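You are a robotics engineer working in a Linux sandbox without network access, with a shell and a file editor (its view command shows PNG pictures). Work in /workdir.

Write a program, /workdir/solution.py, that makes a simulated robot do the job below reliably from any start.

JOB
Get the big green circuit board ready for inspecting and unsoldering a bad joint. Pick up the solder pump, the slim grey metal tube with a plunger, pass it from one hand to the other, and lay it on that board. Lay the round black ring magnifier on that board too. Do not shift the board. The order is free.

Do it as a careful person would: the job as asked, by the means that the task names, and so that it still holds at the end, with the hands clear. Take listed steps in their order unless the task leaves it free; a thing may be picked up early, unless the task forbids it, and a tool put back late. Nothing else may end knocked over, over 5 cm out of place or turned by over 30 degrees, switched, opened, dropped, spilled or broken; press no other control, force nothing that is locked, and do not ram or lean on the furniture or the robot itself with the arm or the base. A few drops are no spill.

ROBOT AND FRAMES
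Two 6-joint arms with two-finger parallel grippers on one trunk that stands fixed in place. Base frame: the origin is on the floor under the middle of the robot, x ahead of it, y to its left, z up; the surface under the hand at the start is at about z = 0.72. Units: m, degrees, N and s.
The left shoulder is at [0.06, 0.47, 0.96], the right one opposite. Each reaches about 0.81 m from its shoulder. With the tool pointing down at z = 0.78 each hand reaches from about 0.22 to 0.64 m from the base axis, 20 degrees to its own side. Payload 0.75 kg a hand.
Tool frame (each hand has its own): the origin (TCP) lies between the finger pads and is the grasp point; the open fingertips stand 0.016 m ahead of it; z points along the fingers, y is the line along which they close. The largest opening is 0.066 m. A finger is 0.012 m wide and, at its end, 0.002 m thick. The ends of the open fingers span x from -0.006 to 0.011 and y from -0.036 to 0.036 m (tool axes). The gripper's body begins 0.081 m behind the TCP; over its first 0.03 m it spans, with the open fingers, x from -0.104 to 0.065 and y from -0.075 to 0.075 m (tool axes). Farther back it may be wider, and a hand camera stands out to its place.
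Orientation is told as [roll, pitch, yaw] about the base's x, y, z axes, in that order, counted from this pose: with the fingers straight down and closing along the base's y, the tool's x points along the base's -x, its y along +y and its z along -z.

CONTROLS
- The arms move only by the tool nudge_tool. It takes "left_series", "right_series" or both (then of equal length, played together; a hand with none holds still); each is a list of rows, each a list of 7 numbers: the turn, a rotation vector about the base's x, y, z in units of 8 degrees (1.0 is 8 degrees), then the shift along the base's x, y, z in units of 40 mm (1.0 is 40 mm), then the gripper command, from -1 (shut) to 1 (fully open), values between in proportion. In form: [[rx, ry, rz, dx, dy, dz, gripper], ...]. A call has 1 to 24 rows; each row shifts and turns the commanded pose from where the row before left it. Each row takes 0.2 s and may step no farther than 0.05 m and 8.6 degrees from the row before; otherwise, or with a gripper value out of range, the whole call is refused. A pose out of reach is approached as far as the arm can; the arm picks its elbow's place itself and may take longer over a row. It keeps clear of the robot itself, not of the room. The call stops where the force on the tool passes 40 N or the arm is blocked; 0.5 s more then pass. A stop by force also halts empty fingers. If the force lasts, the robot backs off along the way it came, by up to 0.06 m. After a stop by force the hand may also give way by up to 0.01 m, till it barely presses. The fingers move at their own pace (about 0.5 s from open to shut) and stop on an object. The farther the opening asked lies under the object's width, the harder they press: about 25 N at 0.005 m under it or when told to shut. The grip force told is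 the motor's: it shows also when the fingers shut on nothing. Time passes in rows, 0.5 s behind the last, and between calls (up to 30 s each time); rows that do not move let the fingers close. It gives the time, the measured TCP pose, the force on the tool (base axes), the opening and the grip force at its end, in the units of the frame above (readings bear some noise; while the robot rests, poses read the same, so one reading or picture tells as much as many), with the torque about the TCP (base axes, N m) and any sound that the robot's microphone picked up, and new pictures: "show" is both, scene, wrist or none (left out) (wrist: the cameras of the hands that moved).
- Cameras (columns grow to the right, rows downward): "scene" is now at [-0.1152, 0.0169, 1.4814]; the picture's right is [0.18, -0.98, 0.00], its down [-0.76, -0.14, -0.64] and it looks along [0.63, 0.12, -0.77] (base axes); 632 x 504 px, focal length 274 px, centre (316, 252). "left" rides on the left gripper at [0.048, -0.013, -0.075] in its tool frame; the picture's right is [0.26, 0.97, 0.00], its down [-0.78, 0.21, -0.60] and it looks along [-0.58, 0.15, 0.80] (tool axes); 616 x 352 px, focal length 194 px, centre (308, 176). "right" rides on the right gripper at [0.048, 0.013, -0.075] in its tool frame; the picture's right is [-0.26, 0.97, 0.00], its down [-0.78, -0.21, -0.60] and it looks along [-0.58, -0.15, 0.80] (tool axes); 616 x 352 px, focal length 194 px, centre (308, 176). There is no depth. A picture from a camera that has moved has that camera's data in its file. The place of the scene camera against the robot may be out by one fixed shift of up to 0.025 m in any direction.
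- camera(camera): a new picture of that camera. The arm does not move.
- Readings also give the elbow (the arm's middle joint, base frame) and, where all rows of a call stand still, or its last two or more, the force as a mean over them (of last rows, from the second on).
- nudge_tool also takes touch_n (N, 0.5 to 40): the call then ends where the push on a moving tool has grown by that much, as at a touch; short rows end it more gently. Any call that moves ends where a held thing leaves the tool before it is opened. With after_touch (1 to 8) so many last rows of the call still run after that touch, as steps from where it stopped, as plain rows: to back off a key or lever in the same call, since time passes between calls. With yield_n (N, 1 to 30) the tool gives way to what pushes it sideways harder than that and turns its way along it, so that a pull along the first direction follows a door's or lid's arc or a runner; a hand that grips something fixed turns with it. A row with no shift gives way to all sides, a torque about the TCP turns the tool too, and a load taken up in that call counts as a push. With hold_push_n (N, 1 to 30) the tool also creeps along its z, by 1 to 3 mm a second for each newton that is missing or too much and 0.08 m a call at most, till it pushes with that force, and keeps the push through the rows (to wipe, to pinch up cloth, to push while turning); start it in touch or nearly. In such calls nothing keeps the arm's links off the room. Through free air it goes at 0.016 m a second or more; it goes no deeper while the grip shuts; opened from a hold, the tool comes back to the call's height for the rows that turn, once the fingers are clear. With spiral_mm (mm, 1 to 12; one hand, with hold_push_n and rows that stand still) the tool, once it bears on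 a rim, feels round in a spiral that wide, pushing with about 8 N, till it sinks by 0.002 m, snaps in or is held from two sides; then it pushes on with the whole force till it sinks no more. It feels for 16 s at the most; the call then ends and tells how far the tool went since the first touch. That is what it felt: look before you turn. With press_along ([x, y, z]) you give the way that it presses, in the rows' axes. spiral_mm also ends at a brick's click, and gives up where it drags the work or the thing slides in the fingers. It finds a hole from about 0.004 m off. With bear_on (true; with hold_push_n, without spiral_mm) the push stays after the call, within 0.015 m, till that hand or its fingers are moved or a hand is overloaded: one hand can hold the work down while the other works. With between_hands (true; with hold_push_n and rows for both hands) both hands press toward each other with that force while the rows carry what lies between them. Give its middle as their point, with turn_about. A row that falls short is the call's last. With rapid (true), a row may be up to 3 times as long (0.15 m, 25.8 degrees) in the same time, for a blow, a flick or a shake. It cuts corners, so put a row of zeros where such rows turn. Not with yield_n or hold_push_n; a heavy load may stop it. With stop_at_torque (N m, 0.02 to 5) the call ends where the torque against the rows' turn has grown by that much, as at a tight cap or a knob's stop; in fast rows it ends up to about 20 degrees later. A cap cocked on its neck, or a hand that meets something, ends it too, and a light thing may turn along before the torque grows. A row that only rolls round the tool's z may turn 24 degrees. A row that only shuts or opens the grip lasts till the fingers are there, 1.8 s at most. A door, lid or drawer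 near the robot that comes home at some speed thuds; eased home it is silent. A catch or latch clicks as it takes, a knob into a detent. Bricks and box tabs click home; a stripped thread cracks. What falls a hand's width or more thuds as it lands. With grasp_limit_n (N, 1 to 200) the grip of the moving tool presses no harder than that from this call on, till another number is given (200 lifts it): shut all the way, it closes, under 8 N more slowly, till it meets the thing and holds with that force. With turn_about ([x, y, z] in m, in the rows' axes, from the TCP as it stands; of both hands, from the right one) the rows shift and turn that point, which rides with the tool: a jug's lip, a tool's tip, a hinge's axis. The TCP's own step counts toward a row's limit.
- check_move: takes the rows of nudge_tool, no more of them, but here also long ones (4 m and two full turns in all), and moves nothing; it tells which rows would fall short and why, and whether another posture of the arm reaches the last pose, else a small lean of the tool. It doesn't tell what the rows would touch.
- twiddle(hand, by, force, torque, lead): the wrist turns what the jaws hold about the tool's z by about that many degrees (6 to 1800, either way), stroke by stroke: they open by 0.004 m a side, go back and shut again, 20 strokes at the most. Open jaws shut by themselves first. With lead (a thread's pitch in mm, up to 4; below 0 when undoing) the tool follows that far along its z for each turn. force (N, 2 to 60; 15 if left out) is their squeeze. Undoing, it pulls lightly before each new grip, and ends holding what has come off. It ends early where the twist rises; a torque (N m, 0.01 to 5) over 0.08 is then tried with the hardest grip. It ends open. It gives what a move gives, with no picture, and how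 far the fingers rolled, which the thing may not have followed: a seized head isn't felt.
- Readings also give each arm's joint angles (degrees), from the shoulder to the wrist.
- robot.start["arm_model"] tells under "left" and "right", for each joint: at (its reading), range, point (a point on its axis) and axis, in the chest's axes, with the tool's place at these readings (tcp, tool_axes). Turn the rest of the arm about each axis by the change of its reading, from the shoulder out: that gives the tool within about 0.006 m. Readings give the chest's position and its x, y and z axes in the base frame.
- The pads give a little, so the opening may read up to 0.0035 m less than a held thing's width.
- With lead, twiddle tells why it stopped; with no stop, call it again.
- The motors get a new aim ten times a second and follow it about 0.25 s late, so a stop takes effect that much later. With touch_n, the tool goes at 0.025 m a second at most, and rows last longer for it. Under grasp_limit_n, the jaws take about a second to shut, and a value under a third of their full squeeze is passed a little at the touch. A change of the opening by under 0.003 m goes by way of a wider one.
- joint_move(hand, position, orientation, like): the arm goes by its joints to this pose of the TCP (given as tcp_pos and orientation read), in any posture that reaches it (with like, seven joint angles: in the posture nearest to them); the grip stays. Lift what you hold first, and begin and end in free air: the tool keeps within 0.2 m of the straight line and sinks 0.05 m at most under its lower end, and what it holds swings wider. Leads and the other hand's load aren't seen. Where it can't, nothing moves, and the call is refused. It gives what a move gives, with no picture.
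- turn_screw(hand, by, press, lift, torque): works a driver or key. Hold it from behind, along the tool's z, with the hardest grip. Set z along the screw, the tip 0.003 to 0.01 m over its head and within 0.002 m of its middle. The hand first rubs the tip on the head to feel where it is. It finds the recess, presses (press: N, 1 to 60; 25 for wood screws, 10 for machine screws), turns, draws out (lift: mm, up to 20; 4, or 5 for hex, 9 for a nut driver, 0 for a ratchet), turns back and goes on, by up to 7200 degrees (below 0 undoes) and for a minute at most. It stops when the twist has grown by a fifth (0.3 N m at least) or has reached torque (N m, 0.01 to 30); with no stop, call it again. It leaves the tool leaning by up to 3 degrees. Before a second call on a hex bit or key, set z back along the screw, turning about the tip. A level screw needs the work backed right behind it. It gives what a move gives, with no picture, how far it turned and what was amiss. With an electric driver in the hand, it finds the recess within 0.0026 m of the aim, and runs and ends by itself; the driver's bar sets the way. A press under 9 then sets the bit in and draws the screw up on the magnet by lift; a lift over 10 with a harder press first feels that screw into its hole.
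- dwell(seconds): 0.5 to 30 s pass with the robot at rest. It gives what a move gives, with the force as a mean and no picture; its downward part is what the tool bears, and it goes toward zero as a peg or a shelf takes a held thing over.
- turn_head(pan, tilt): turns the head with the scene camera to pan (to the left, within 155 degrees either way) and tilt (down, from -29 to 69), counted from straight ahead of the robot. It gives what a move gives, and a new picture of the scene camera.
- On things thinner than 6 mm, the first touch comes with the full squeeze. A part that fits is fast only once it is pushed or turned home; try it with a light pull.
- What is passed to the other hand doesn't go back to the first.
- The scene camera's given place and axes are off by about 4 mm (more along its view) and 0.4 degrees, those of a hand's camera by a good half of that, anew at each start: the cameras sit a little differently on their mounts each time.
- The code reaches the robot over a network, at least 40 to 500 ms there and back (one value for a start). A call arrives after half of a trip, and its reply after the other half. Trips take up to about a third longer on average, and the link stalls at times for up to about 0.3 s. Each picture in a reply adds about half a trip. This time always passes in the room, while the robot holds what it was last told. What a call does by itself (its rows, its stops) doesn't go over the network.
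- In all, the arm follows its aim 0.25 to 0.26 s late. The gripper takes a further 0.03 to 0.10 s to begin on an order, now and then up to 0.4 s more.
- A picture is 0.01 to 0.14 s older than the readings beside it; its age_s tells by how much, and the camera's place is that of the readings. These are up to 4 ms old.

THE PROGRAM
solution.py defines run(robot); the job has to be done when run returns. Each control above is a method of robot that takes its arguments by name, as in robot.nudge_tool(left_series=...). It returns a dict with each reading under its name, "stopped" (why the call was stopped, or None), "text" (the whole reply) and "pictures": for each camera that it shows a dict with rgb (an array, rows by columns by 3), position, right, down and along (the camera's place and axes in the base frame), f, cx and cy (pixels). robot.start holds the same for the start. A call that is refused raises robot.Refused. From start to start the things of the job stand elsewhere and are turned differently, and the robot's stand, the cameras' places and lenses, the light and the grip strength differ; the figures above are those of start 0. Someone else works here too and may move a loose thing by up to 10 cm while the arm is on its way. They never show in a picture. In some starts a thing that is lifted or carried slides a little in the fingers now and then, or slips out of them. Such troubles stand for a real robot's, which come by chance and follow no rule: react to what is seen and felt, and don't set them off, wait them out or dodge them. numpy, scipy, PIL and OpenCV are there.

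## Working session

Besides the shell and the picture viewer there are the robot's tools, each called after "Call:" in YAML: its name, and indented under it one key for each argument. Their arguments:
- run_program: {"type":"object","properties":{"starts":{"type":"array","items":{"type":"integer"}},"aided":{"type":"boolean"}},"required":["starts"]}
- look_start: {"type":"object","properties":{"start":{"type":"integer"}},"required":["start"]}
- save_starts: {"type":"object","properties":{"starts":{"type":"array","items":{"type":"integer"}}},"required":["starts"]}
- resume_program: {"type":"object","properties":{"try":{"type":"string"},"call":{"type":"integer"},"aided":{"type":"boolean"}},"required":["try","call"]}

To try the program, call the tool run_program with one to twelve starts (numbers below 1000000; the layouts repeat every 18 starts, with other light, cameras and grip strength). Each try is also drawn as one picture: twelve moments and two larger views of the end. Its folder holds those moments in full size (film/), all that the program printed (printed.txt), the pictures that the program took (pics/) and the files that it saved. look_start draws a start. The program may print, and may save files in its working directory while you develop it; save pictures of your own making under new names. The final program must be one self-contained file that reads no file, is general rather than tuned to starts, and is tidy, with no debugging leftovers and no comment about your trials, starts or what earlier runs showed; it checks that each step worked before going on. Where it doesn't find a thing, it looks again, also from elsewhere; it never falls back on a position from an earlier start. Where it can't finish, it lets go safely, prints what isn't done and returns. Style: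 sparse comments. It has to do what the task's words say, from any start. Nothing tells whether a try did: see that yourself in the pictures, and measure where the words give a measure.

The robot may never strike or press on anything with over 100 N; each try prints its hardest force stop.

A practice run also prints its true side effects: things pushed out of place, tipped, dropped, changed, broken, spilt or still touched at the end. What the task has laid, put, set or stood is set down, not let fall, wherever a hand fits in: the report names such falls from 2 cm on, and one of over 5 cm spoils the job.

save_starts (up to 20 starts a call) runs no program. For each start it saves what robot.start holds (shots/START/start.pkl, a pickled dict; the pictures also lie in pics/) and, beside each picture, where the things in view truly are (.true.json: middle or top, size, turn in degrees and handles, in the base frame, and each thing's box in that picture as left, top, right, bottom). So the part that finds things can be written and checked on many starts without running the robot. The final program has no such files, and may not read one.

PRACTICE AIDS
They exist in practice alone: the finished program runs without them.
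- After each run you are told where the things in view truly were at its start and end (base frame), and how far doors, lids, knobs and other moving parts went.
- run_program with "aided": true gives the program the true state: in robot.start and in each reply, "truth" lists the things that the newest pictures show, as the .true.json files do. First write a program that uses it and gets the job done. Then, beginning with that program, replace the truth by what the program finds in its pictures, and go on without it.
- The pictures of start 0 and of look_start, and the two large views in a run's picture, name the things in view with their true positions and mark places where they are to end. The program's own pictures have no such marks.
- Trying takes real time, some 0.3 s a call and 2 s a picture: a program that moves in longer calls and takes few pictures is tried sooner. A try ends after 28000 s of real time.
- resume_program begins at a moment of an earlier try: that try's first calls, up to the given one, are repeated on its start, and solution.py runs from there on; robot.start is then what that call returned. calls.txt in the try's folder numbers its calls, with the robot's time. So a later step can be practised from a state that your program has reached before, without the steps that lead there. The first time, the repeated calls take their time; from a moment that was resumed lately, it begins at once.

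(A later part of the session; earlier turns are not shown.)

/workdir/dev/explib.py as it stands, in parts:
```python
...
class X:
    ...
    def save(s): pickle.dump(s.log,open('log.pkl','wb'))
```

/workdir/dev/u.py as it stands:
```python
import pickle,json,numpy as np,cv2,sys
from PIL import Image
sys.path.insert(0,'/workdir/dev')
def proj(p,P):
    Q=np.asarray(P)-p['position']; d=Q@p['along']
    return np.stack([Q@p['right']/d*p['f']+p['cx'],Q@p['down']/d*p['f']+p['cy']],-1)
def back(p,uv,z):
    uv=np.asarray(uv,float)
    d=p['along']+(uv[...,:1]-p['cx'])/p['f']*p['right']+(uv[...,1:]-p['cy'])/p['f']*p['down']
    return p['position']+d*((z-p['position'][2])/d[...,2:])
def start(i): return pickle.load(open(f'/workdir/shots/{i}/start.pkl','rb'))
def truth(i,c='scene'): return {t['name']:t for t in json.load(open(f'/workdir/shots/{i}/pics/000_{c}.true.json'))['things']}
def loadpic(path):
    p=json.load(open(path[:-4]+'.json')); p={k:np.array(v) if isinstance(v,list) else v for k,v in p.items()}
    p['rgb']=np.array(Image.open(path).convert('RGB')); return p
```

View /workdir/dev/m.png

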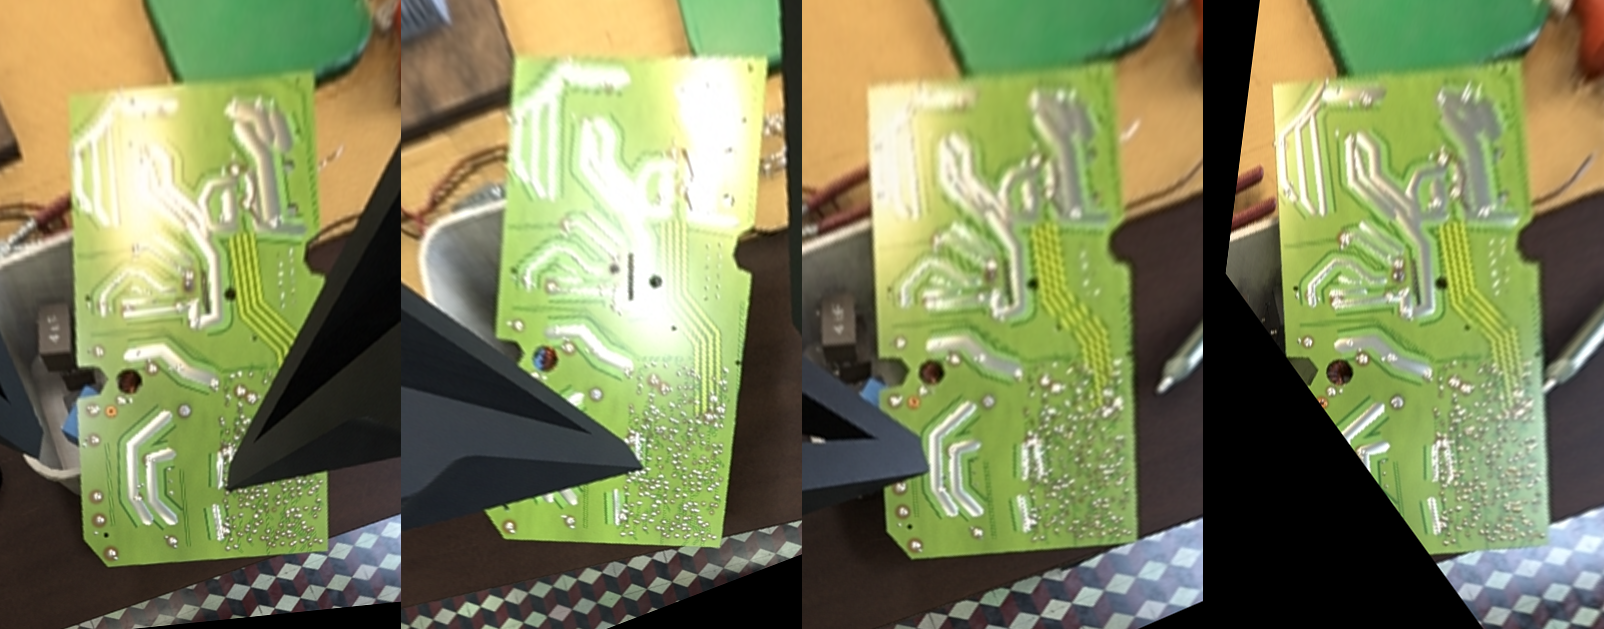

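Call:
run_program:
  starts: [3,11]
  aided: true

```text
start 3: the program ran to its end; ended at 37 s after 18 calls; force stops 2, the hardest at 49 N; side effects: none; picture: runs/004_start3/film.png
truly, at the start (base frame, m): solder pump middle [0.457, -0.361, 0.73], turned 112.0 degrees; green circuit board middle [0.503, -0.067, 0.785], turned -106.0 degrees; ring magnifier middle [0.385, 0.158, 0.728], turned -149.0 degrees; blue film capacitor middle [0.49, 0.031, 0.752], turned -49.0 degrees; open parts tub middle [0.52, 0.0, 0.755], turned -90.0 degrees; black point-three microfarad capacitor middle [0.521, 0.031, 0.732], turned -87.0 degrees; brown four microfarad capacitor middle [0.57, 0.036, 0.755], turned -17.0 degrees; solder pump button middle [0.472, -0.396, 0.742], slid to -0.0 (shut 0.0, open 0.003); brown five microfarad capacitor middle [0.567, 0.027, 0.734], turned -9.0 degrees; solder pump plunger middle [0.488, -0.436, 0.73], slid to -0.0 (shut 0.0, open 0.032); black wire offcut middle [0.623, -0.214, 0.726]; hand coil of solder middle [0.679, -0.231, 0.728], turned -78.0 degrees; long-nose pliers handle middle [0.69, 0.021, 0.732], turned to -0.0 degrees (shut 0.0, open 32.0)
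truly, at the end (base frame, m): solder pump middle [0.457, -0.361, 0.73], turned 112.0 degrees; green circuit board middle [0.501, -0.071, 0.788], turned -106.0 degrees; ring magnifier middle [0.385, 0.158, 0.728], turned -149.0 degrees; solder pump plunger middle [0.488, -0.436, 0.73], slid to -0.0 (shut 0.0, open 0.032); black wire offcut middle [0.623, -0.214, 0.726]; hand coil of solder middle [0.679, -0.231, 0.728], turned -78.0 degrees; rusty flat file middle [0.715, -0.394, 0.726], turned 164.0 degrees
truly, parts that move: solder pump button slides from 0 (shut) to 3 (open) mm: -0 at the start, -0 to -0 on the way, -0 at the end; solder pump plunger slides from 0 (shut) to 32 (open) mm: -0 at the start, -0 to -0 on the way, -0 at the end; long-nose pliers handle turns from 0 (shut) to 32 (open) degrees: -0 at the start, -0 to -0 on the way, -0 at the end
0.35 1.  ] err mm [ 4.3 -3.2  7.2] deg [-0.7  0.8  0. ] F [10.9, -6.3, 2.3] w 0.066 0.0 None
a right t 3.5 cmd [ 0.3  -0.35  1.  ] err mm [0.8 1.7 2.8] deg [-0.   1.  -0.2] F [10.9, 6.0, 4.0] w 0.066 0.1 None
l left t 6.0 cmd [0.5  0.03 0.95] err mm [-42.5  66.8  13.5] deg [-1.3 -1.6 -0.7] F [-16.0, 15.7, -5.1] w 0.066 0.0 None
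l left t 7.0 cmd [0.5 0.  0.9] err mm [-44.4  68.8  -3.8] deg [ 0.3  0.  -1.3] F [26.9, -25.7, 1.9] w 0.066 0.1 None
l left t 8.2 cmd [0.46 0.05 1.05] err mm [-26.   45.4 -56.9] deg [-3.7 -4.6  9.9] F [-9.5, 8.5, -4.5] w 0.066 0.1 None
l left t 10.8 cmd [0.44 0.   0.97] err mm [-23.2  48.5 -69.3] deg [-4.5  5.2 10.2] F [17.3, -18.4, 2.1] w 0.066 0.0 None
l left t 15.8 cmd [0.44 0.04 0.97] err mm [-26.9  45.4 -52.8] deg [ 5.8 -5.4  8.8] F [-16.4, 18.5, -4.0] w 0.066 0.0 None
l left t 19.0 cmd [0.36 0.05 0.87] err mm [-26.1  50.8 -61.4] deg [-5.3 -3.4  9.3] F [10.0, -13.9, -6.1] w 0.066 0.1 None
l left t 20.8 cmd [0.45 0.2  0.8 ] err mm [-31.7  47.1 -47.9] deg [-7.3 -0.9  9.7] F [-12.3, 6.3, 3.5] w 0.066 0.1 None
a left t 23.2 cmd [0.3  0.35 1.  ] err mm [-24.4  43.2 -50.5] deg [-5.2 -4.9  8.9] F [10.7, -4.6, 1.0] w 0.066 0.1 None
r right t 25.9 cmd [ 0.5  -0.1   0.95] err mm [-13.9 -18.7  -1.9] deg [-0.5 -0.2  2.5] F [-3.4, -3.1, 1.8] w 0.066 0.1 None
r right t 27.1 cmd [ 0.52 -0.08  0.9 ] err mm [-16.2 -21.5  -4.9] deg [-0.7 -0.   2.5] F [9.4, 6.9, 2.2] w 0.066 0.0 None
r right t 28.2 cmd [ 0.46 -0.1   1.05] err mm [  33.7   -3.8 -138.2] deg [  0.5  -8.8 -37.1] F [9.2, 6.9, 0.2] w 0.066 0.0 None
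r right t 30.4 cmd [ 0.46 -0.08  0.97] err mm [  29.1   -3.9 -147.2] deg [  8.2   6.3 -36.9] F [21.3, 17.5, -2.5] w 0.066 0.1 None
r right t 32.4 cmd [ 0.44 -0.3   0.95] err mm [  28.2   -1.9 -139.7] deg [ 10.3   2.8 -36.4] F [16.1, 5.4, -5.5] w 0.066 0.2 None
r right t 33.9 cmd [ 0.44 -0.3   0.79] err mm [ 32.2  -1.9 -48.2] deg [ 11.5   1.3 -36.9] F [-2.3, 0.3, 3.6] w 0.0655 0.1 stopped in row 5 (right hand): the force on the tool passed its limit at 40 N (the readings are from after the stop); the commanded pose is now the measured one
r right t 35.1 cmd [ 0.44 -0.3   0.77] err mm [ 32.1  -6.2 -23.6] deg [  3.2  17.4 -46.2] F [0.2, 0.1, 3.3] w 0.0656 0.0 stopped in row 4 (right hand): the force on the tool passed its limit at 49 N (the readings are from after the stop); the commanded pose is now the measured one
a right t 37.3 cmd [ 0.3  -0.35  1.  ] err mm [ 36.9  -3.9 -28.3] deg [ -0.8   0.9 -49.2] F [-0.5, -1.4, -7.7] w 0.0661 0.1 None

start 11: the program ran to its end; ended at 38 s after 18 calls; force stops 2, the hardest at 52 N; side effects: main board was pushed out of place; picture: runs/004_start11/film.png
truly, at the start (base frame, m): solder pump middle [0.43, -0.333, 0.73], turned 98.0 degrees; green circuit board middle [0.503, -0.067, 0.785], turned -106.0 degrees; ring magnifier middle [0.483, 0.4, 0.728], turned -2.0 degrees; blue film capacitor middle [0.49, 0.031, 0.752], turned -49.0 degrees; black eight microfarad capacitor middle [0.479, 0.025, 0.733], turned -89.0 degrees; open parts tub middle [0.52, 0.0, 0.755], turned -90.0 degrees; brown four microfarad capacitor middle [0.57, 0.036, 0.755], turned -17.0 degrees; brown five microfarad capacitor middle [0.567, 0.027, 0.734], turned -9.0 degrees; black wire offcut middle [0.623,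 -0.214, 0.726]; solder pump plunger middle [0.441, -0.414, 0.73], slid to -0.0 (shut 0.0, open 0.032); hand coil of solder middle [0.679, -0.231, 0.728], turned -78.0 degrees; long-nose pliers handle middle [0.69, 0.021, 0.732], turned to -0.0 degrees (shut 0.0, open 32.0); long-nose pliers middle [0.704, 0.033, 0.732], turned 92.0 degrees; red test lead middle [0.763, 0.132, 0.74]; black test lead middle [0.766, 0.149, 0.737]; black test probe middle [0.776, 0.209, 0.731], turned -10.0 degrees
truly, at the end (base frame, m): solder pump middle [0.43, -0.333, 0.73], turned 98.0 degrees; green circuit board middle [0.501, -0.073, 0.788], turned -110.0 degrees; ring magnifier middle [0.483, 0.4, 0.728], turned -2.0 degrees; solder pump plunger middle [0.441, -0.414, 0.73], slid to -0.0 (shut 0.0, open 0.032); black wire offcut middle [0.623, -0.214, 0.726]; hand coil of solder middle [0.679, -0.231, 0.728], turned -78.0 degrees; rusty flat file middle [0.715, -0.394, 0.726], turned 164.0 degrees; open parts tub middle [0.52, 0.0, 0.755], turned -90.0 degrees; red screwdriver middle [0.813, -0.368, 0.736], turned -6.0 degrees
truly, parts that move: solder pump plunger slides from 0 (shut) to 32 (open) mm: -0 at the start, -0 to -0 on the way, -0 at the end; long-nose pliers handle turns from 0 (shut) to 32 (open) degrees: -0 at the start, -0 to -0 on the way, -0 at the end; solder pump button slides from 0 (shut) to 3 (open) mm: -0 at the start, -0 to -0 on the way, -0 at the end
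m [ 2.3 -5.4  4.5] deg [-0.5  0.6 -0.1] F [11.0, -5.0, 2.5] w 0.0659 0.1 None
a right t 3.2 cmd [ 0.3  -0.35  1.  ] err mm [4.4 3.8 3.2] deg [ 0.6  0.5 -0.1] F [11.2, 5.6, 1.3] w 0.0656 0.0 None
l left t 5.9 cmd [0.5  0.03 0.95] err mm [-40.5  67.8  11.3] deg [-1.1 -1.7 -1.1] F [-9.3, 9.7, -2.3] w 0.0659 0.1 None
l left t 7.1 cmd [0.5 0.  0.9] err mm [-43.7  69.5  -9.5] deg [ 0.6 -0.1 -1.3] F [26.9, -24.9, 0.9] w 0.0659 0.0 None
l left t 8.3 cmd [0.46 0.05 1.05] err mm [-24.6  41.7 -55.7] deg [-4.1 -5.7 10.2] F [-4.9, 3.1, 0.7] w 0.0659 0.0 None
l left t 10.8 cmd [0.44 0.   0.97] err mm [-25.3  48.3 -76.4] deg [-4.5  5.4 10.3] F [19.5, -20.9, 0.5] w 0.0659 0.0 None
l left t 16.0 cmd [0.44 0.04 0.97] err mm [-27.  45. -56.] deg [ 6.1 -5.3  9. ] F [-15.3, 16.6, -2.9] w 0.0659 0.1 None
l left t 19.3 cmd [0.36 0.05 0.87] err mm [-27.2  50.5 -68.2] deg [-5.2 -3.5  9.5] F [8.8, -13.1, -6.4] w 0.0659 0.1 None
l left t 21.2 cmd [0.45 0.2  0.8 ] err mm [-29.5  45.8 -53.2] deg [-7.4 -1.3 10. ] F [-11.8, 5.6, 3.1] w 0.0659 0.0 None
a left t 23.7 cmd [0.3  0.35 1.  ] err mm [-23.   43.9 -52.6] deg [-5.1 -5.2  9.3] F [10.3, -5.2, -0.1] w 0.0659 0.1 None
r right t 26.5 cmd [ 0.5  -0.1   0.95] err mm [-13.  -17.8   5. ] deg [ 0.2 -1.2  2.1] F [-11.8, -9.9, -1.2] w 0.0656 0.1 None
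r right t 27.6 cmd [ 0.52 -0.08  0.9 ] err mm [-15.7 -19.1   3.6] deg [-0.4 -0.6  2.6] F [-5.3, -4.4, 1.6] w 0.0656 0.0 None
r right t 28.5 cmd [ 0.46 -0.1   1.05] err mm [  39.9   -2.2 -158.9] deg [ -0.   -9.6 -40.7] F [17.4, 13.2, -1.4] w 0.0656 0.0 None
r right t 30.6 cmd [ 0.46 -0.08  0.97] err mm [  34.8   -3.3 -153.1] deg [  9.2   6.6 -40.4] F [21.3, 17.2, -2.9] w 0.0656 0.1 None
r right t 32.6 cmd [ 0.44 -0.3   0.95] err mm [  34.4    1.6 -146. ] deg [ 11.4   3.  -39.7] F [15.3, 5.2, -5.6] w 0.0656 0.0 None
r right t 34.3 cmd [ 0.44 -0.3   0.79] err mm [ 40.9   1.3 -48. ] deg [ 13.9   1.5 -42.6] F [-1.3, 0.2, 5.2] w 0.0651 0.1 stopped in row 5 (right hand): the force on the tool passed its limit at 52 N (the readings are from after the stop); the commanded pose is now the measured one
r right t 35.5 cmd [ 0.44 -0.3   0.77] err mm [ 43.9   2.1 -26.7] deg [  1.   17.2 -55.3] F [5.6, 0.5, -0.4] w 0.0658 0.1 stopped in row 3 (right hand): the force on the tool passed its limit at 40 N (the readings are from after the stop); the commanded pose is now the measured one
a right t 37.7 cmd [ 0.3  -0.35  1.  ] err mm [ 46.4   1.8 -30.6] deg [ -4.9   1.4 -57.7] F [1.4, -0.4, -8.7] w 0.0661 0.1 None
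```

```bash
cd /workdir; python3 - <<'E'
import pickle
log=pickle.load(open('runs/004_start3/log.pkl','rb'))
for k in (3,5,11,13):
    tag,r=log[k]
    print(k,[a for a in r if a not in log[2][1]], r['stopped']); print('\n'.join(l for l in r['text'].split('\n') if not l.startswith(('chest','right_','head')) and 'elbow' not in l and 'moment' not in l and 'force' not in l[:20])[:900])
E
cat > dev/kin.py <<'E'
from u import *
from explib import rpy,to_rpy
from scipy.spatial.transform import Rotation as Rot
class Kin:
    def __init__(s,m,chest):
        s.at=np.radians(m['at']); s.pt=np.array(m['point'])+chest; s.ax=np.array(m['axis'],float); s.tcp=np.array(m['tcp'])+chest; s.R=np.array(m['tool_axes']).T
    def fk(s,q):
        R=np.eye(3); t=np.zeros(3)
        for a,p,d in zip(s.ax,s.pt,np.radians(q)-s.at):
            Q=Rot.from_rotvec(a*d).as_matrix(); t=t+R@(p-Q@p); R=R@Q
        return R@s.tcp+t,R@s.R
if __name__=='__main__':
    np.set_printoptions(precision=4,suppress=True)
    log=pickle.load(open('/workdir/runs/002_start0/log.pkl','rb'))
    st=log[0][1]
    for side in ('left','right'):
        K=Kin(st['arm_model'][side],np.array(st['chest position']))
        print([ (K.fk(r[side+'_joint angles'])[0]-r[side+'_tcp_pos']).round(4).tolist() for t,r in log[::5]])
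        print('zero',K.fk(np.zeros(7)))
        p=K.pt; print(np.linalg.norm(p[3]-p[1]),np.linalg.norm(p[5]-p[3]),np.linalg.norm(K.tcp-p[5]))
        for j in (0,1,3,4,5,6):
            q=np.zeros(7); q[j]=10; print(j,Rot.from_matrix(K.fk(q)[1]@K.fk(np.zeros(7))[1].T).as_rotvec(degrees=True).round(1),K.fk(q)[0])
E
cd dev; python3 kin.py
```

```text
3 ['left hand out of reach, approached as far as the arm can'] None
clock: 6.0
left_tcp_pos: [0.4575, 0.0968, 0.9635]
left_orientation: [-0.7, 8.0, -20.8]
left_gripper_width: 0.066
left_joint angles: [41.9, 55.5, 0.0, 18.8, 3.8, 112.8, 22.3]
left hand out of reach, approached as far as the arm can: row 9 (row 9: the arm is stretched; short by 0.01 m and 0.0 degrees)
left joints allow a turn about the tool's z of: [190.0, -150.0]
5 ['left hand out of reach, approached as far as the arm can'] None
clock: 8.2
left_tcp_pos: [0.434, 0.0954, 0.9931]
left_orientation: [-0.4, 9.1, -30.2]
left_gripper_width: 0.066
left_joint angles: [44.1, 53.8, 0.0, 16.6, 2.9, 118.4, 15.0]
left hand out of reach, approached as far as the arm can: row 3 (row 3: the arm is stretched; short by 0.008 m and 1.0 degrees)
left joints allow a turn about the tool's z of: [190.0, -160.0]
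11 ['right hand out of reach, approached as far as the arm can'] None
clock: 25.9
left_tcp_pos: [0.2749, 0.3946, 0.9494]
left_orientation: [-3.2, -6.3, -15.7]
left_gripper_width: 0.066
left_joint angles: [16.7, -25.2, 0.0, 136.5, 3.5, 62.4, -0.7]
right hand out of reach, approached as far as the arm can: row 10 (row 10: the arm is stretched; short by 0.024 m and 2.0 degrees)
right joints allow a turn about the tool's z of: [120.0, -220.0]
13 ['right hand out of reach, approached as far as the arm can'] None
clock: 28.2
left_tcp_pos: [0.2745, 0.3955, 0.9497]
left_orientation: [-3.2, -6.4, -15.5]
left_gripper_width: 0.066
left_joint angles: [16.4, -25.4, 0.0, 136.7, 3.5, 62.4, -0.7]
right hand out of reach, approached as far as the arm can: row 2 (row 2: the arm is stretched; short by 0.024 m and 7.0 degrees)
right joints allow a turn about the tool's z of: [120.0, -220.0]
[[0.0002, 0.0002, -0.0004], [-0.0001, -0.0002, 0.0], [-0.0005, -0.0002, -0.0007], [-0.0004, 0.0, -0.0003], [-0.0003, -0.0004, 0.0001]]
zero (array([0.1195, 0.47  , 1.7599]), array([[ 1.    ,  0.0009, -0.0007],
       [-0.0009,  1.    , -0.    ],
       [ 0.0006,  0.0001,  1.    ]]))
0.305846889799455 0.299973232139136 0.19981904313653387
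0 [ -0.   0. -10.] [0.1186 0.4596 1.7599]
1 [ 0. 10. -0.] [0.2575 0.47   1.7374]
3 [ 0. 10. -0.] [0.2063 0.47   1.7523]
4 [ -0.   0. -10.] [0.1195 0.47   1.7599]
5 [ 0. 10.  0.] [0.1542 0.47   1.7569]
6 [ -0.   0. -10.] [0.1195 0.47   1.7599]
[[-0.0001, 0.0001, 0.0002], [0.0004, -0.0002, 0.0004], [-0.0004, -0.0003, -0.0], [0.0001, 0.0003, 0.0001], [-0.0005, 0.0005, 0.0]]
zero (array([ 0.1195, -0.47  ,  1.7599]), array([[ 1.    , -0.0008, -0.0008],
       [ 0.0008,  1.    , -0.    ],
       [ 0.0008,  0.    ,  1.    ]]))
0.30586014777999443 0.3000584276436841 0.19971447118323699
0 [-0. -0. 10.] [ 0.1186 -0.4597  1.7599]
1 [-0. 10.  0.] [ 0.2575 -0.47    1.7374]
3 [-0. 10. -0.] [ 0.2063 -0.47    1.7523]
4 [-0. -0. 10.] [ 0.1195 -0.47    1.7599]
5 [-0. 10. -0.] [ 0.1542 -0.47    1.7569]
6 [-0. -0. 10.] [ 0.1195 -0.47    1.7599]
```

```bash
cd /workdir/dev
python3 - <<'E'
from u import *
def rect(p,c,yaw,z,ex,ey,res):
    a=np.radians(yaw); A=np.array([np.cos(a),np.sin(a),0]);B=np.array([-np.sin(a),np.cos(a),0])
    s=np.arange(-ex,ex,res); t=np.arange(ey,-ey,-res); S,T=np.meshgrid(s,t)
    P=np.array([c[0],c[1],z])+S[...,None]*A+T[...,None]*B
    uv=proj(p,P)-.5
    o=cv2.remap(p['rgb'],uv[...,0].astype('f4'),uv[...,1].astype('f4'),cv2.INTER_CUBIC)
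    o=(255*(o/255.)**0.6).astype('u1')
    for k in np.arange(0,len(s),0.01/res): o[:8,int(round(k))]=(255,255,0); o[-8:,int(round(k))]=(255,255,0)
    for k in np.arange(0,len(t),0.01/res): o[int(round(k)),:8]=(255,255,0)
    return o
D='/workdir/runs/002_start0/pics/'
a=rect(loadpic(D+'005_right.png'),(0.513+0.02*0.92,-0.298-0.02*0.39-0.008),-23,0.73,0.1,0.03,0.000125)
b=rect(loadpic(D+'006_right.png'),(0.517+0.02*0.53,-0.207-0.02*0.85-0.005),-58,0.73,0.1,0.03,0.000125)
c=np.hstack([rect(loadpic(D+f),(0.545,0.21),0,0.736,0.05,0.04,0.000125) for f in('006_left.png','005_left.png')])
Image.fromarray(np.vstack([a[:,:1600],b[:,:1600],c[:,:1600]])).save('m.png')
E
```

```text
(no output)
```

View /workdir/dev/m.png

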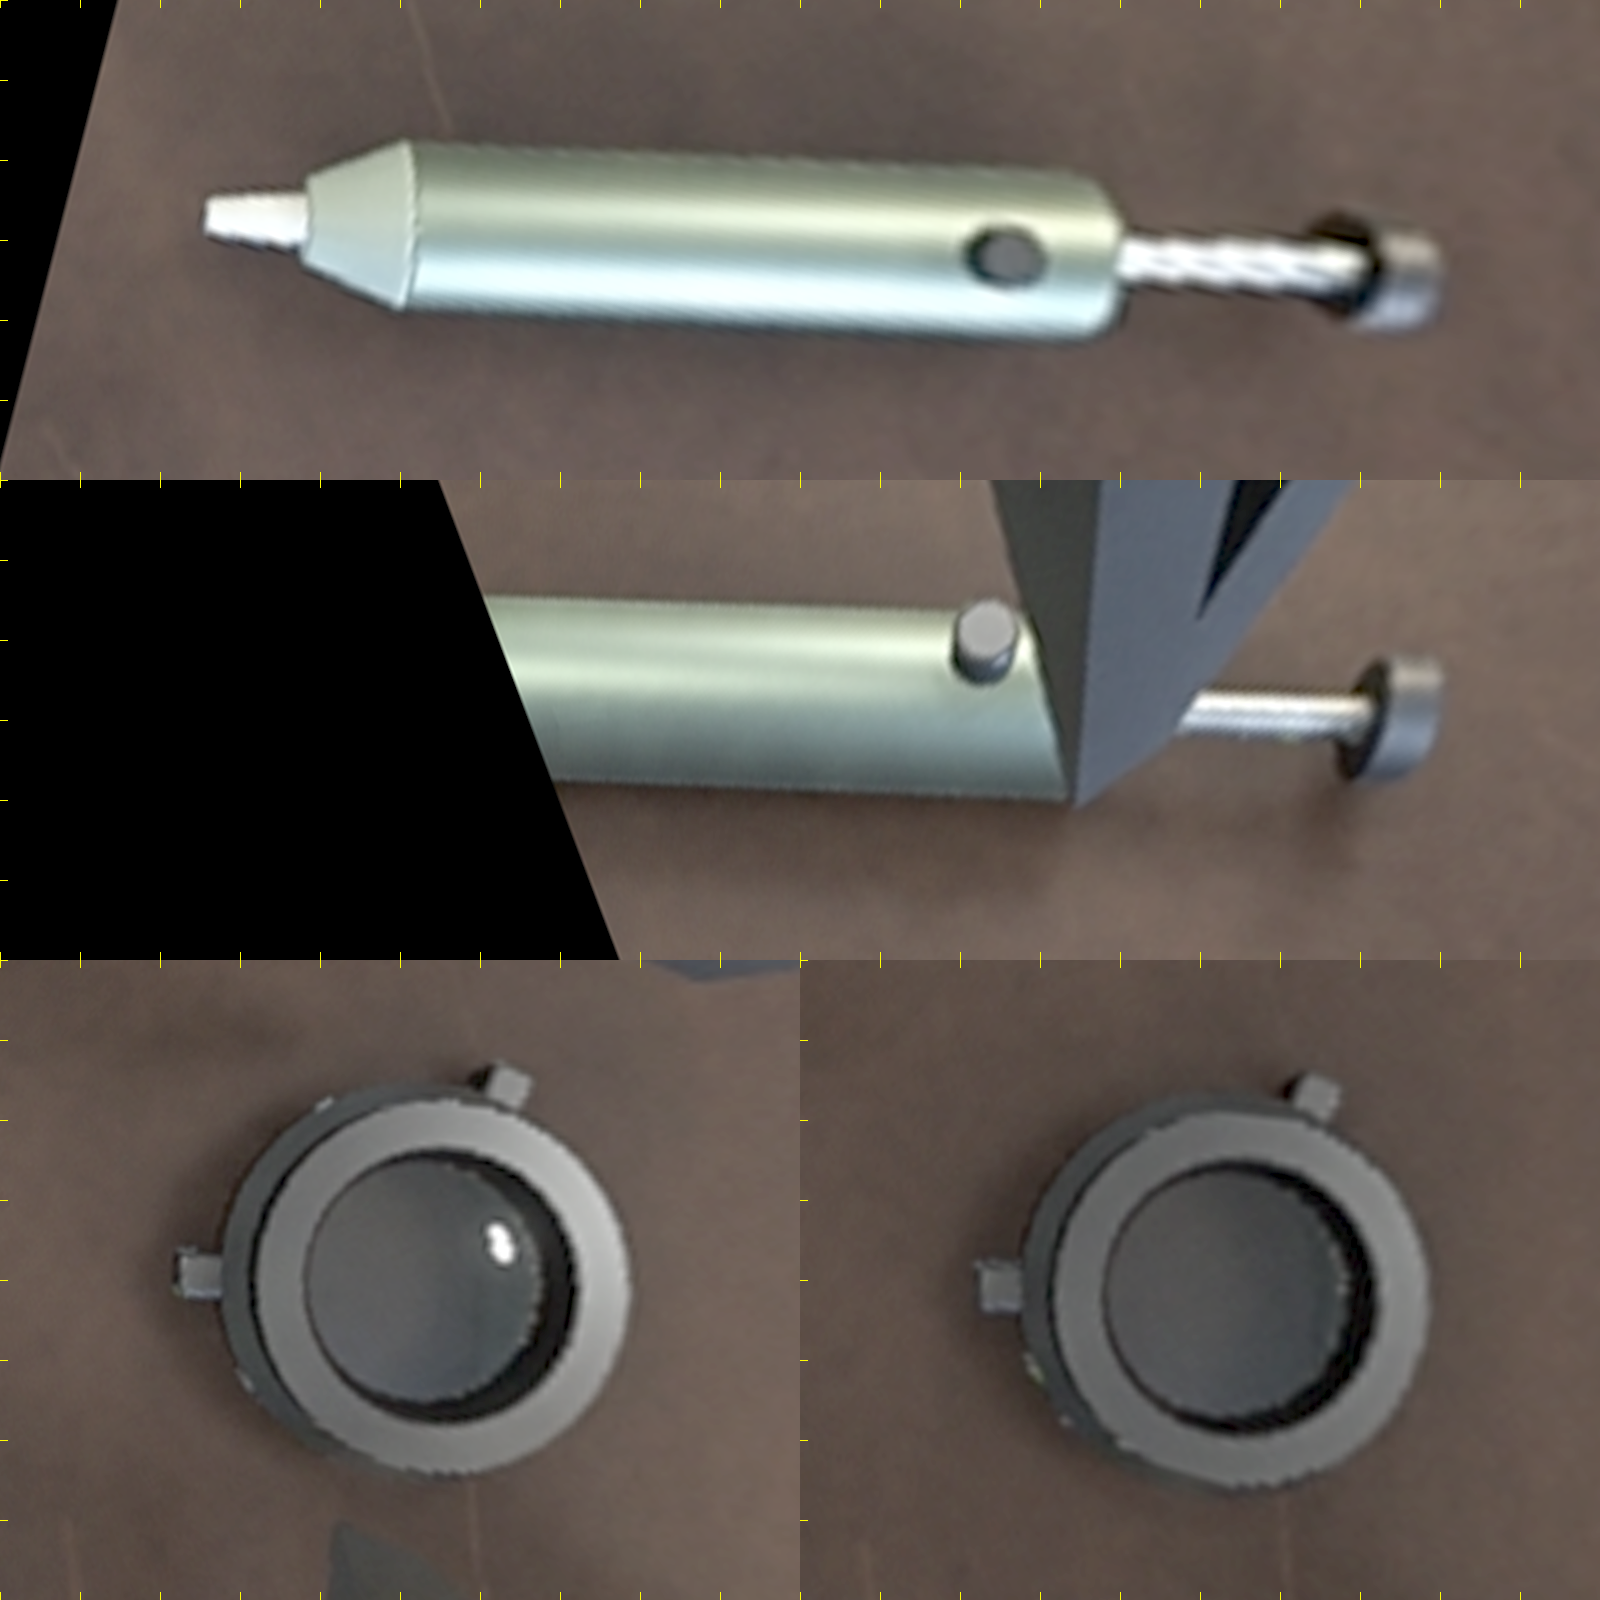

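```bash
cd /workdir
cat > dev/p_motion.py <<'E'
import cv2
import numpy as np
from scipy.spatial.transform import Rotation as Rot

TABLE = 0.72
UP = np.array([0.0, 0.0, 1.0])
TOOL_DOWN = np.diag([-1.0, 1.0, -1.0])
OPEN = 0.066
TIP = 0.016
SIDES = {"left": 1, "right": -1}


class Trouble(Exception):
    """A step did not work out."""


def unit(v):
    return v / np.linalg.norm(v, axis=-1, keepdims=True)


def turn(axis, degrees):
    return Rot.from_euler(axis, degrees, degrees=True).as_matrix()


def heading(degrees):
    return np.array([np.cos(np.radians(degrees)), np.sin(np.radians(degrees)), 0.0])


def azimuth(v):
    return np.degrees(np.arctan2(v[1], v[0]))


def wrap(degrees):
    return (degrees + 180) % 360 - 180


def tool(yaw, pitch=0.0, roll=0.0):
    """Fingers down, pitched to point along yaw, then rolled about that heading."""
    return turn("z", yaw) @ turn("x", roll) @ turn("y", -pitch) @ TOOL_DOWN


class Arm:
    UPPER, OFFSET, FORE, HAND = 0.3058, 11.22, 0.3, 0.2
    LOW = np.array([-170, -95, 30, -150, 12, -166])
    HIGH = np.array([170, 64, 170, 150, 120, 166])

    def __init__(self, side, start):
        self.side = side
        self.shoulder = np.add(start["arm_model"][side]["point"][1], start["chest position"])
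        self.opening = OPEN
        self.read(start)
        self.aim = self.pos, self.rot

    def read(self, reply):
        self.pos = np.array(reply[self.side + "_tcp_pos"])
        self.rot = turn("xyz", reply[self.side + "_orientation"]) @ TOOL_DOWN
        self.force = np.array(reply[self.side + "_ft_force"])
        self.width = reply[self.side + "_gripper_width"]

    def joints(self, pos, rot):
        d = pos - self.HAND * rot[:, 2] - self.shoulder
        cos = (d @ d - self.UPPER**2 - self.FORE**2) / (2 * self.UPPER * self.FORE)
        bend = np.arccos(np.clip(cos, -1, 1))
        lean = np.arctan2(np.hypot(d[0], d[1]), d[2]) - np.arctan2(
            self.FORE * np.sin(bend), self.UPPER + self.FORE * np.cos(bend))
        swing = np.arctan2(d[1], d[0])
        cz, sz, cy, sy = np.cos(swing), np.sin(swing), np.cos(lean + bend), np.sin(lean + bend)
        m = np.array([[cz * cy, sz * cy, -sy], [-sz, cz, 0], [cz * sy, sz * sy, cy]]) @ rot
        q = [swing, lean, bend, np.arctan2(m[1, 2], m[0, 2]), np.arccos(np.clip(m[2, 2], -1, 1)),
             np.arctan2(m[2, 1], -m[2, 0])]
        return np.degrees(q) + [0, -self.OFFSET, self.OFFSET, 0, 0, 0]

    def slack(self, pos, rot):
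        """Degrees left to the nearest joint limit; below zero the pose is out of reach."""
        q = self.joints(pos, rot)
        return min((q - self.LOW).min(), (self.HIGH - q).min())

    def pose(self, q):
        upper = turn("ZY", [q[0], q[1] + self.OFFSET])
        fore = turn("ZY", [q[0], q[1] + q[2]])
        rot = fore @ turn("ZYZ", q[3:])
        return self.shoulder + (self.UPPER * upper + self.FORE * fore + self.HAND * rot)[:, 2], rot

    def path(self, start, goal, shares):
        """Straight where the arm can follow; wide turns go the way that the joints allow."""
        (p0, r0), (p1, r1) = start, goal
        spin = Rot.from_matrix(r1 @ r0.T).as_rotvec()
        q0, q1 = self.joints(p0, r0), self.joints(p1, r1)
        if np.abs(q1 - q0)[3:].max() < 50 and np.linalg.norm(spin) < 0.8:
            return [(p0 + t * (p1 - p0), Rot.from_rotvec(t * spin).as_matrix() @ r0) for t in shares]
        swung = [self.pose(q0 + t * (q1 - q0)) for t in shares]
        straight = [(p0 + t * (p1 - p0), r) for t, (_, r) in zip(shares, swung)]
        return straight if min(self.slack(*p) for p in straight) > -5 else swung


class Body:
    """Moves the arms and keeps track of what they are told and what they report."""

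    def __init__(self, robot):
        self.robot = robot
        self.arms = {side: Arm(side, robot.start) for side in SIDES}

    def play(self, paths, show=None, **options):
        """Runs the lists of poses; returns the last reply, or raises where the arms were stopped."""
        length = max(map(len, paths.values()))
        for first in range(0, length, 24):
            series = {}
            for arm, path in paths.items():
                rows = []
                for k in range(first, min(first + 24, length)):
                    pos, rot = path[min(k, len(path) - 1)]
                    spin = Rot.from_matrix(rot @ arm.aim[1].T).as_rotvec(degrees=True)
                    row = [*spin / 8, *(pos - arm.aim[0]) / 0.04, 2 * arm.opening / OPEN - 1]
                    rows.append([float(x) for x in row])
                    arm.aim = pos, rot
                series[arm.side + "_series"] = rows
            if show and first + 24 >= length:
                series["show"] = show
            reply = self.robot.nudge_tool(**series, **options)
            for arm in self.arms.values():
                arm.read(reply)
            short = [key for key in reply if "out of reach" in key]
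            if reply["stopped"] or short:
                for arm in paths:
                    arm.aim = arm.pos, arm.rot
                raise Trouble(reply["stopped"] or reply[short[0]])
        return reply

    def move(self, goals, step=0.03, show=None, **options):
        """Takes each arm of goals to its (position, rotation), easing in and out."""
        count = 1
        while True:
            t = np.arange(count + 1) / count
            shares = t if count < 4 else t - 0.1 * np.sin(2 * np.pi * t)
            paths = {arm: [arm.aim] + arm.path(arm.aim, goal, shares[1:]) for arm, goal in goals.items()}
            worst = max(max(np.linalg.norm(b[0] - a[0]) / step, Rot.from_matrix(b[1] @ a[1].T).magnitude() / 0.145)
                        for path in paths.values() for a, b in zip(path, path[1:]))
            if worst <= 1:
                return self.play({arm: path[1:] for arm, path in paths.items()}, show, **options)
            if count > 120:
                raise Trouble("no smooth way leads there")
            count = max(count + 1, int(count * worst))

    def shift(self, arm, by, **options):
        return self.move({arm: (arm.aim[0] + by, arm.aim[1])}, **options)

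    def jaws(self, arm, opening, rows=1, **options):
        arm.opening = opening
        return self.play({arm: [arm.aim] * rows}, **options)
E
cat > dev/rec.py <<'E'

import pickle
class Rec:
    def __init__(s,robot):
        s._r=robot; s.start=robot.start; s.Refused=robot.Refused; s.log=[('start',{},robot.start)]
    def __getattr__(s,n):
        f=getattr(s._r,n)
        def g(**k):
            r=f(**k); s.log.append((n,k,r)); return r
        return g
    def truth(s,name):
        for _,_,r in s.log[::-1]:
            for t in (r.get('truth') or []):
                if t['name']==name: return t
    def save(s): pickle.dump(s.log,open('log.pkl','wb'))
E
cat dev/p_motion.py dev/rec.py > solution.py; cat >> solution.py <<'E'
def run(robot):
    np.set_printoptions(precision=4,suppress=True)
    robot=Rec(robot); B=Body(robot); L=B.arms['left']
    try:
        c=np.array(robot.truth('green circuit board')['centre']); U=heading(-16); V=heading(74)
        B.jaws(L,0.0)
        for u,v in ((-0.03,0.04),(-0.07,0.0),(0.03,0.06),(0.02,0.0),(-0.11,0.05),(-0.12,0.0),(-0.15,0.04)):
            p=c+u*U+v*V; p[2]=0.85
            R=tool(azimuth(p-L.shoulder),28)
            p=p-R[:,2]*TIP*[1,1,0]
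            print('spot',u,v,L.slack(p,R),L.joints(p,R))
            B.move({L:(p+[0,0,0.02],R)}); B.move({L:(p-[0,0,0.022],R)})
            hist=[]
            for k in range(30):
                B.shift(L,[0,0,-0.0015]); hist.append((L.pos[2],L.force[2]))
                if k>3 and hist[-4][0]-hist[-1][0]<0.002: break
            B.jaws(L,0.0,show='wrist')
            t=robot.truth('green circuit board')
            print(' '.join(f'{z*1000:.1f}/{f}' for z,f in hist[-8:]),'| tip',L.pos+L.rot[:,2]*TIP,'|',t['centre'],t['yaw'],t['tilt'],t['foot_top_z'])
            B.shift(L,[0,0,0.06])
    finally:
        robot.save()
E
```

```text
(no output)
```

Call:
run_program:
  starts: [2,1]
  aided: true

```text
start 2: the program ran to its end; ended at 115 s after 116 calls; force stops 0; side effects: none; picture: runs/005_start2/film.png
truly, at the start (base frame, m): solder pump middle [0.551, -0.239, 0.73], turned -76.0 degrees; green circuit board middle [0.503, -0.017, 0.785], turned -106.0 degrees; ring magnifier middle [0.409, 0.306, 0.728], turned -143.0 degrees; solder pump button middle [0.542, -0.201, 0.742], slid to -0.0 (shut 0.0, open 0.003); solder pump plunger middle [0.531, -0.159, 0.73], slid to -0.0 (shut 0.0, open 0.032); blue film capacitor middle [0.49, 0.081, 0.752], turned -49.0 degrees; black eight microfarad capacitor middle [0.479, 0.075, 0.733], turned -89.0 degrees; open parts tub middle [0.52, 0.05, 0.755], turned -90.0 degrees; black wire offcut middle [0.623, -0.164, 0.726]; brown four microfarad capacitor middle [0.57, 0.086, 0.755], turned -17.0 degrees; brown five microfarad capacitor middle [0.567, 0.077, 0.734], turned -9.0 degrees; hand coil of solder middle [0.679, -0.181, 0.728], turned -78.0 degrees; long-nose pliers handle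 middle [0.69, 0.071, 0.732], turned to -0.0 degrees (shut 0.0, open 32.0); red screwdriver middle [0.813, -0.318, 0.736], turned -6.0 degrees; rusty flat file middle [0.715, -0.344, 0.726], turned 164.0 degrees; long-nose pliers middle [0.704, 0.083, 0.732], turned 92.0 degrees
truly, at the end (base frame, m): solder pump middle [0.551, -0.239, 0.73], turned -76.0 degrees; green circuit board middle [0.487, -0.006, 0.784], turned -107.0 degrees; ring magnifier middle [0.409, 0.306, 0.728], turned -143.0 degrees; blue film capacitor middle [0.491, 0.081, 0.752], turned -50.0 degrees; open parts tub middle [0.52, 0.05, 0.755], turned -90.0 degrees; brown four microfarad capacitor middle [0.57, 0.086, 0.755], turned -18.0 degrees; solder pump plunger middle [0.531, -0.159, 0.73], slid to -0.0 (shut 0.0, open 0.032); black wire offcut middle [0.623, -0.164, 0.726]; long-nose pliers handle middle [0.69, 0.071, 0.732], turned to -0.0 degrees (shut 0.0, open 32.0); hand coil of solder middle [0.679, -0.181, 0.728], turned -78.0 degrees; long-nose pliers middle [0.704, 0.083, 0.732], turned 92.0 degrees; red test lead middle [0.763, 0.182, 0.74]; red screwdriver middle [0.813, -0.318, 0.736], turned -6.0 degrees; rusty flat file middle [0.715, -0.344, 0.726], turned 164.0 degrees; black test lead middle [0.766, 0.198, 0.737]
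truly, parts that move: solder pump button slides from 0 (shut) to 3 (open) mm: -0 at the start, -0 to -0 on the way, -0 at the end; solder pump plunger slides from 0 (shut) to 32 (open) mm: -0 at the start, -0 to -0 on the way, -0 at the end; long-nose pliers handle turns from 0 (shut) to 32 (open) degrees: -0 at the start, -0 to -0 on the way, -0 at the end
spot -0.03 0.04 24.08012700556405 [-45.9991  39.9199  74.7834   0.      37.2967  -0.    ]
829.3/5.1 827.8/5.8 827.1/6.4 825.6/5.7 822.9/5.8 822.6/6.1 821.8/6.9 821.5/8.9 | tip [0.4852 0.0307 0.8074] | [0.503, -0.017, 0.784] -106.0 2 [0.763, 0.805]
spot -0.07 0.0 23.34551125825039 [-51.2248  37.6683  78.9862   0.      35.3455  -0.    ]
830.7/6.6 829.3/5.7 826.5/5.1 824.7/5.9 821.6/5.3 821.4/5.4 821.2/5.4 820.4/6.1 | tip [0.4351 0.0051 0.8061] | [0.5, -0.015, 0.784] -106.0 2 [0.765, 0.804]
spot 0.03 0.06 14.667261913870703 [-41.8609  49.3327  56.8973   0.      45.7699  -0.    ]
831.4/5.4 828.2/5.1 825.9/4.0 823.1/3.1 822.6/4.0 822.2/6.5 821.8/5.6 | tip [0.5464 0.0342 0.8076] | [0.497, -0.012, 0.784] -107.0 2 [0.765, 0.804]
spot 0.02 0.0 9.120126338927449 [-46.817   54.8799  46.1514  -0.      50.9687   0.    ]
827.1/4.2 825.3/4.6 824.7/5.7 821.9/3.7 820.5/5.4 819.7/5.6 819.5/6.0 819.4/6.4 | tip [ 0.5209 -0.0217  0.8052] | [0.497, -0.012, 0.784] -106.0 3 [0.762, 0.806]
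spot -0.11 0.05 15.02806055315931 [-49.3341  27.5439  97.428    0.      27.0281  -0.    ]
824.2/6.4 823.7/5.5 822.4/6.2 821.2/6.6 820.2/7.8 819.4/8.8 818.9/8.7 818.3/9.2 | tip [0.4105 0.0618 0.804 ] | [0.496, -0.012, 0.785] -106.0 1 [0.765, 0.806]
spot -0.12 0.0 17.662181697226146 [-54.1777  30.8615  91.4764   0.      29.6622  -0.    ]
829.1/5.8 827.2/5.5 825.5/6.7 822.1/6.0 820.6/5.5 820.4/5.8 819.5/6.5 819.2/6.9 | tip [0.3872 0.0165 0.805 ] | [0.491, -0.007, 0.784] -105.0 1 [0.766, 0.802]
spot -0.15 0.04 11.941121557412288 [-52.733   23.4737 104.5852   0.      23.9411  -0.    ]
802.3/7.6 800.4/8.1 799.3/8.0 798.3/8.2 795.8/8.2 794.5/8.3 793.0/8.1 792.2/8.5 | tip [0.3697 0.0626 0.7778] | [0.488, -0.007, 0.795] -106.0 17 [0.725, 0.866]

start 1: the program ran to its end; ended at 124 s after 112 calls; force stops 0; side effects: none; picture: runs/005_start1/film.png
truly, at the start (base frame, m): solder pump middle [0.406, -0.175, 0.73], turned 145.0 degrees; green circuit board middle [0.453, -0.067, 0.785], turned -106.0 degrees; ring magnifier middle [0.431, 0.282, 0.728], turned -118.0 degrees; solder pump button middle [0.437, -0.197, 0.742], slid to -0.0 (shut 0.0, open 0.003); solder pump plunger middle [0.473, -0.221, 0.73], slid to -0.0 (shut 0.0, open 0.032); blue film capacitor middle [0.44, 0.031, 0.752], turned -49.0 degrees; black eight microfarad capacitor middle [0.429, 0.025, 0.733], turned -89.0 degrees; open parts tub middle [0.47, 0.0, 0.755], turned -90.0 degrees; black point-three microfarad capacitor middle [0.471, 0.031, 0.732], turned -87.0 degrees; brown four microfarad capacitor middle [0.52, 0.036, 0.755], turned -17.0 degrees; black wire offcut middle [0.573, -0.214, 0.726]; brown five microfarad capacitor middle [0.517, 0.027, 0.734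], turned -9.0 degrees; hand coil of solder middle [0.629, -0.231, 0.728], turned -78.0 degrees; red screwdriver middle [0.763, -0.368, 0.736], turned -6.0 degrees; long-nose pliers handle middle [0.64, 0.021, 0.732], turned to -0.0 degrees (shut 0.0, open 32.0)
truly, at the end (base frame, m): solder pump middle [0.406, -0.175, 0.73], turned 145.0 degrees; green circuit board middle [0.437, -0.058, 0.784], turned -109.0 degrees; ring magnifier middle [0.431, 0.282, 0.728], turned -118.0 degrees; blue film capacitor middle [0.441, 0.031, 0.752], turned -50.0 degrees; open parts tub middle [0.47, -0.001, 0.755], turned -90.0 degrees; brown four microfarad capacitor middle [0.52, 0.036, 0.755], turned -18.0 degrees; brown five microfarad capacitor middle [0.518, 0.026, 0.734], turned -10.0 degrees; solder pump plunger middle [0.473, -0.221, 0.73], slid to -0.0 (shut 0.0, open 0.032); long-nose pliers handle middle [0.64, 0.021, 0.732], turned to -0.0 degrees (shut 0.0, open 32.0); black wire offcut middle [0.573, -0.214, 0.726]; long-nose pliers middle [0.654, 0.033, 0.732], turned 92.0 degrees; hand coil of solder middle [0.629, -0.231, 0.728], turned -78.0 degrees; red test lead middle [0.713, 0.132, 0.74]; black test lead middle [0.716, 0.148, 0.737]; red screwdriver middle [0.763, -0.368, 0.736], turned -6.0 degrees; rusty flat file middle [0.665, -0.394, 0.726], turned 164.0 degrees
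truly, parts that move: solder pump button slides from 0 (shut) to 3 (open) mm: -0 at the start, -0 to -0 on the way, -0 at the end; solder pump plunger slides from 0 (shut) to 32 (open) mm: -0 at the start, -0 to -0 on the way, -0 at the end; long-nose pliers handle turns from 0 (shut) to 32 (open) degrees: -0 at the start, -0 to -0 on the way, -0 at the end
spot -0.03 0.04 23.068729981040363 [-52.5489  40.9313  72.8853  -0.      38.1834   0.    ]
829.2/3.6 828.7/4.9 827.8/5.2 825.3/5.2 824.0/4.1 823.2/5.9 823.0/6.8 822.8/6.8 | tip [ 0.4334 -0.0191  0.8085] | [0.453, -0.067, 0.784] -106.0 2 [0.763, 0.805]
spot -0.07 0.0 24.17341122040419 [-57.7983  39.8266  74.9582  -0.      37.2152   0.    ]
831.1/6.3 827.3/4.6 827.0/4.6 825.7/4.7 823.5/5.1 822.8/5.3 822.0/6.3 821.7/7.1 | tip [ 0.3845 -0.0461  0.8075] | [0.451, -0.064, 0.784] -106.0 2 [0.763, 0.805]
spot 0.03 0.06 14.686022251571515 [-48.0179  49.314   56.9334  -0.      45.7526   0.    ]
829.4/4.8 828.4/4.7 825.9/5.2 824.7/4.6 824.0/4.5 823.2/6.9 822.4/5.4 822.2/6.5 | tip [ 0.4968 -0.0168  0.808 ] | [0.449, -0.062, 0.784] -107.0 2 [0.764, 0.804]
spot 0.02 0.0 7.127928627300662 [-52.7473  56.8721  42.2593   0.      52.8687  -0.    ]
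828.6/4.8 828.0/4.7 825.2/4.9 824.7/5.6 822.5/4.3 821.3/5.2 821.0/5.5 820.6/5.8 | tip [ 0.4708 -0.071   0.8065] | [0.447, -0.06, 0.784] -104.0 2 [0.763, 0.805]
spot -0.11 0.05 16.228574554954374 [-56.6896  29.0713  94.7001  -0.      28.2286   0.    ]
828.2/6.0 826.4/5.2 825.2/6.0 823.6/5.2 822.3/6.7 821.9/7.2 820.9/7.8 820.4/8.7 | tip [0.3604 0.0122 0.806 ] | [0.447, -0.06, 0.785] -104.0 1 [0.766, 0.803]
spot -0.12 0.0 19.733258458822053 [-61.1193  33.3907  86.876    0.      31.7333  -0.    ]
828.2/5.2 824.8/3.6 824.8/5.0 823.4/5.6 822.0/5.0 821.4/6.3 821.1/6.5 821.0/7.7 | tip [ 0.3361 -0.0325  0.8068] | [0.443, -0.057, 0.784] -104.0 1 [0.766, 0.802]
spot -0.15 0.04 13.518117718092995 [-60.36    25.5811 100.9008   0.      25.5181  -0.    ]
802.8/7.3 799.5/5.3 799.3/6.7 797.3/6.8 795.9/7.4 794.6/7.5 793.2/6.8 791.9/7.8 | tip [0.3188 0.0135 0.7778] | [0.439, -0.06, 0.796] -107.0 18 [0.723, 0.869]
```

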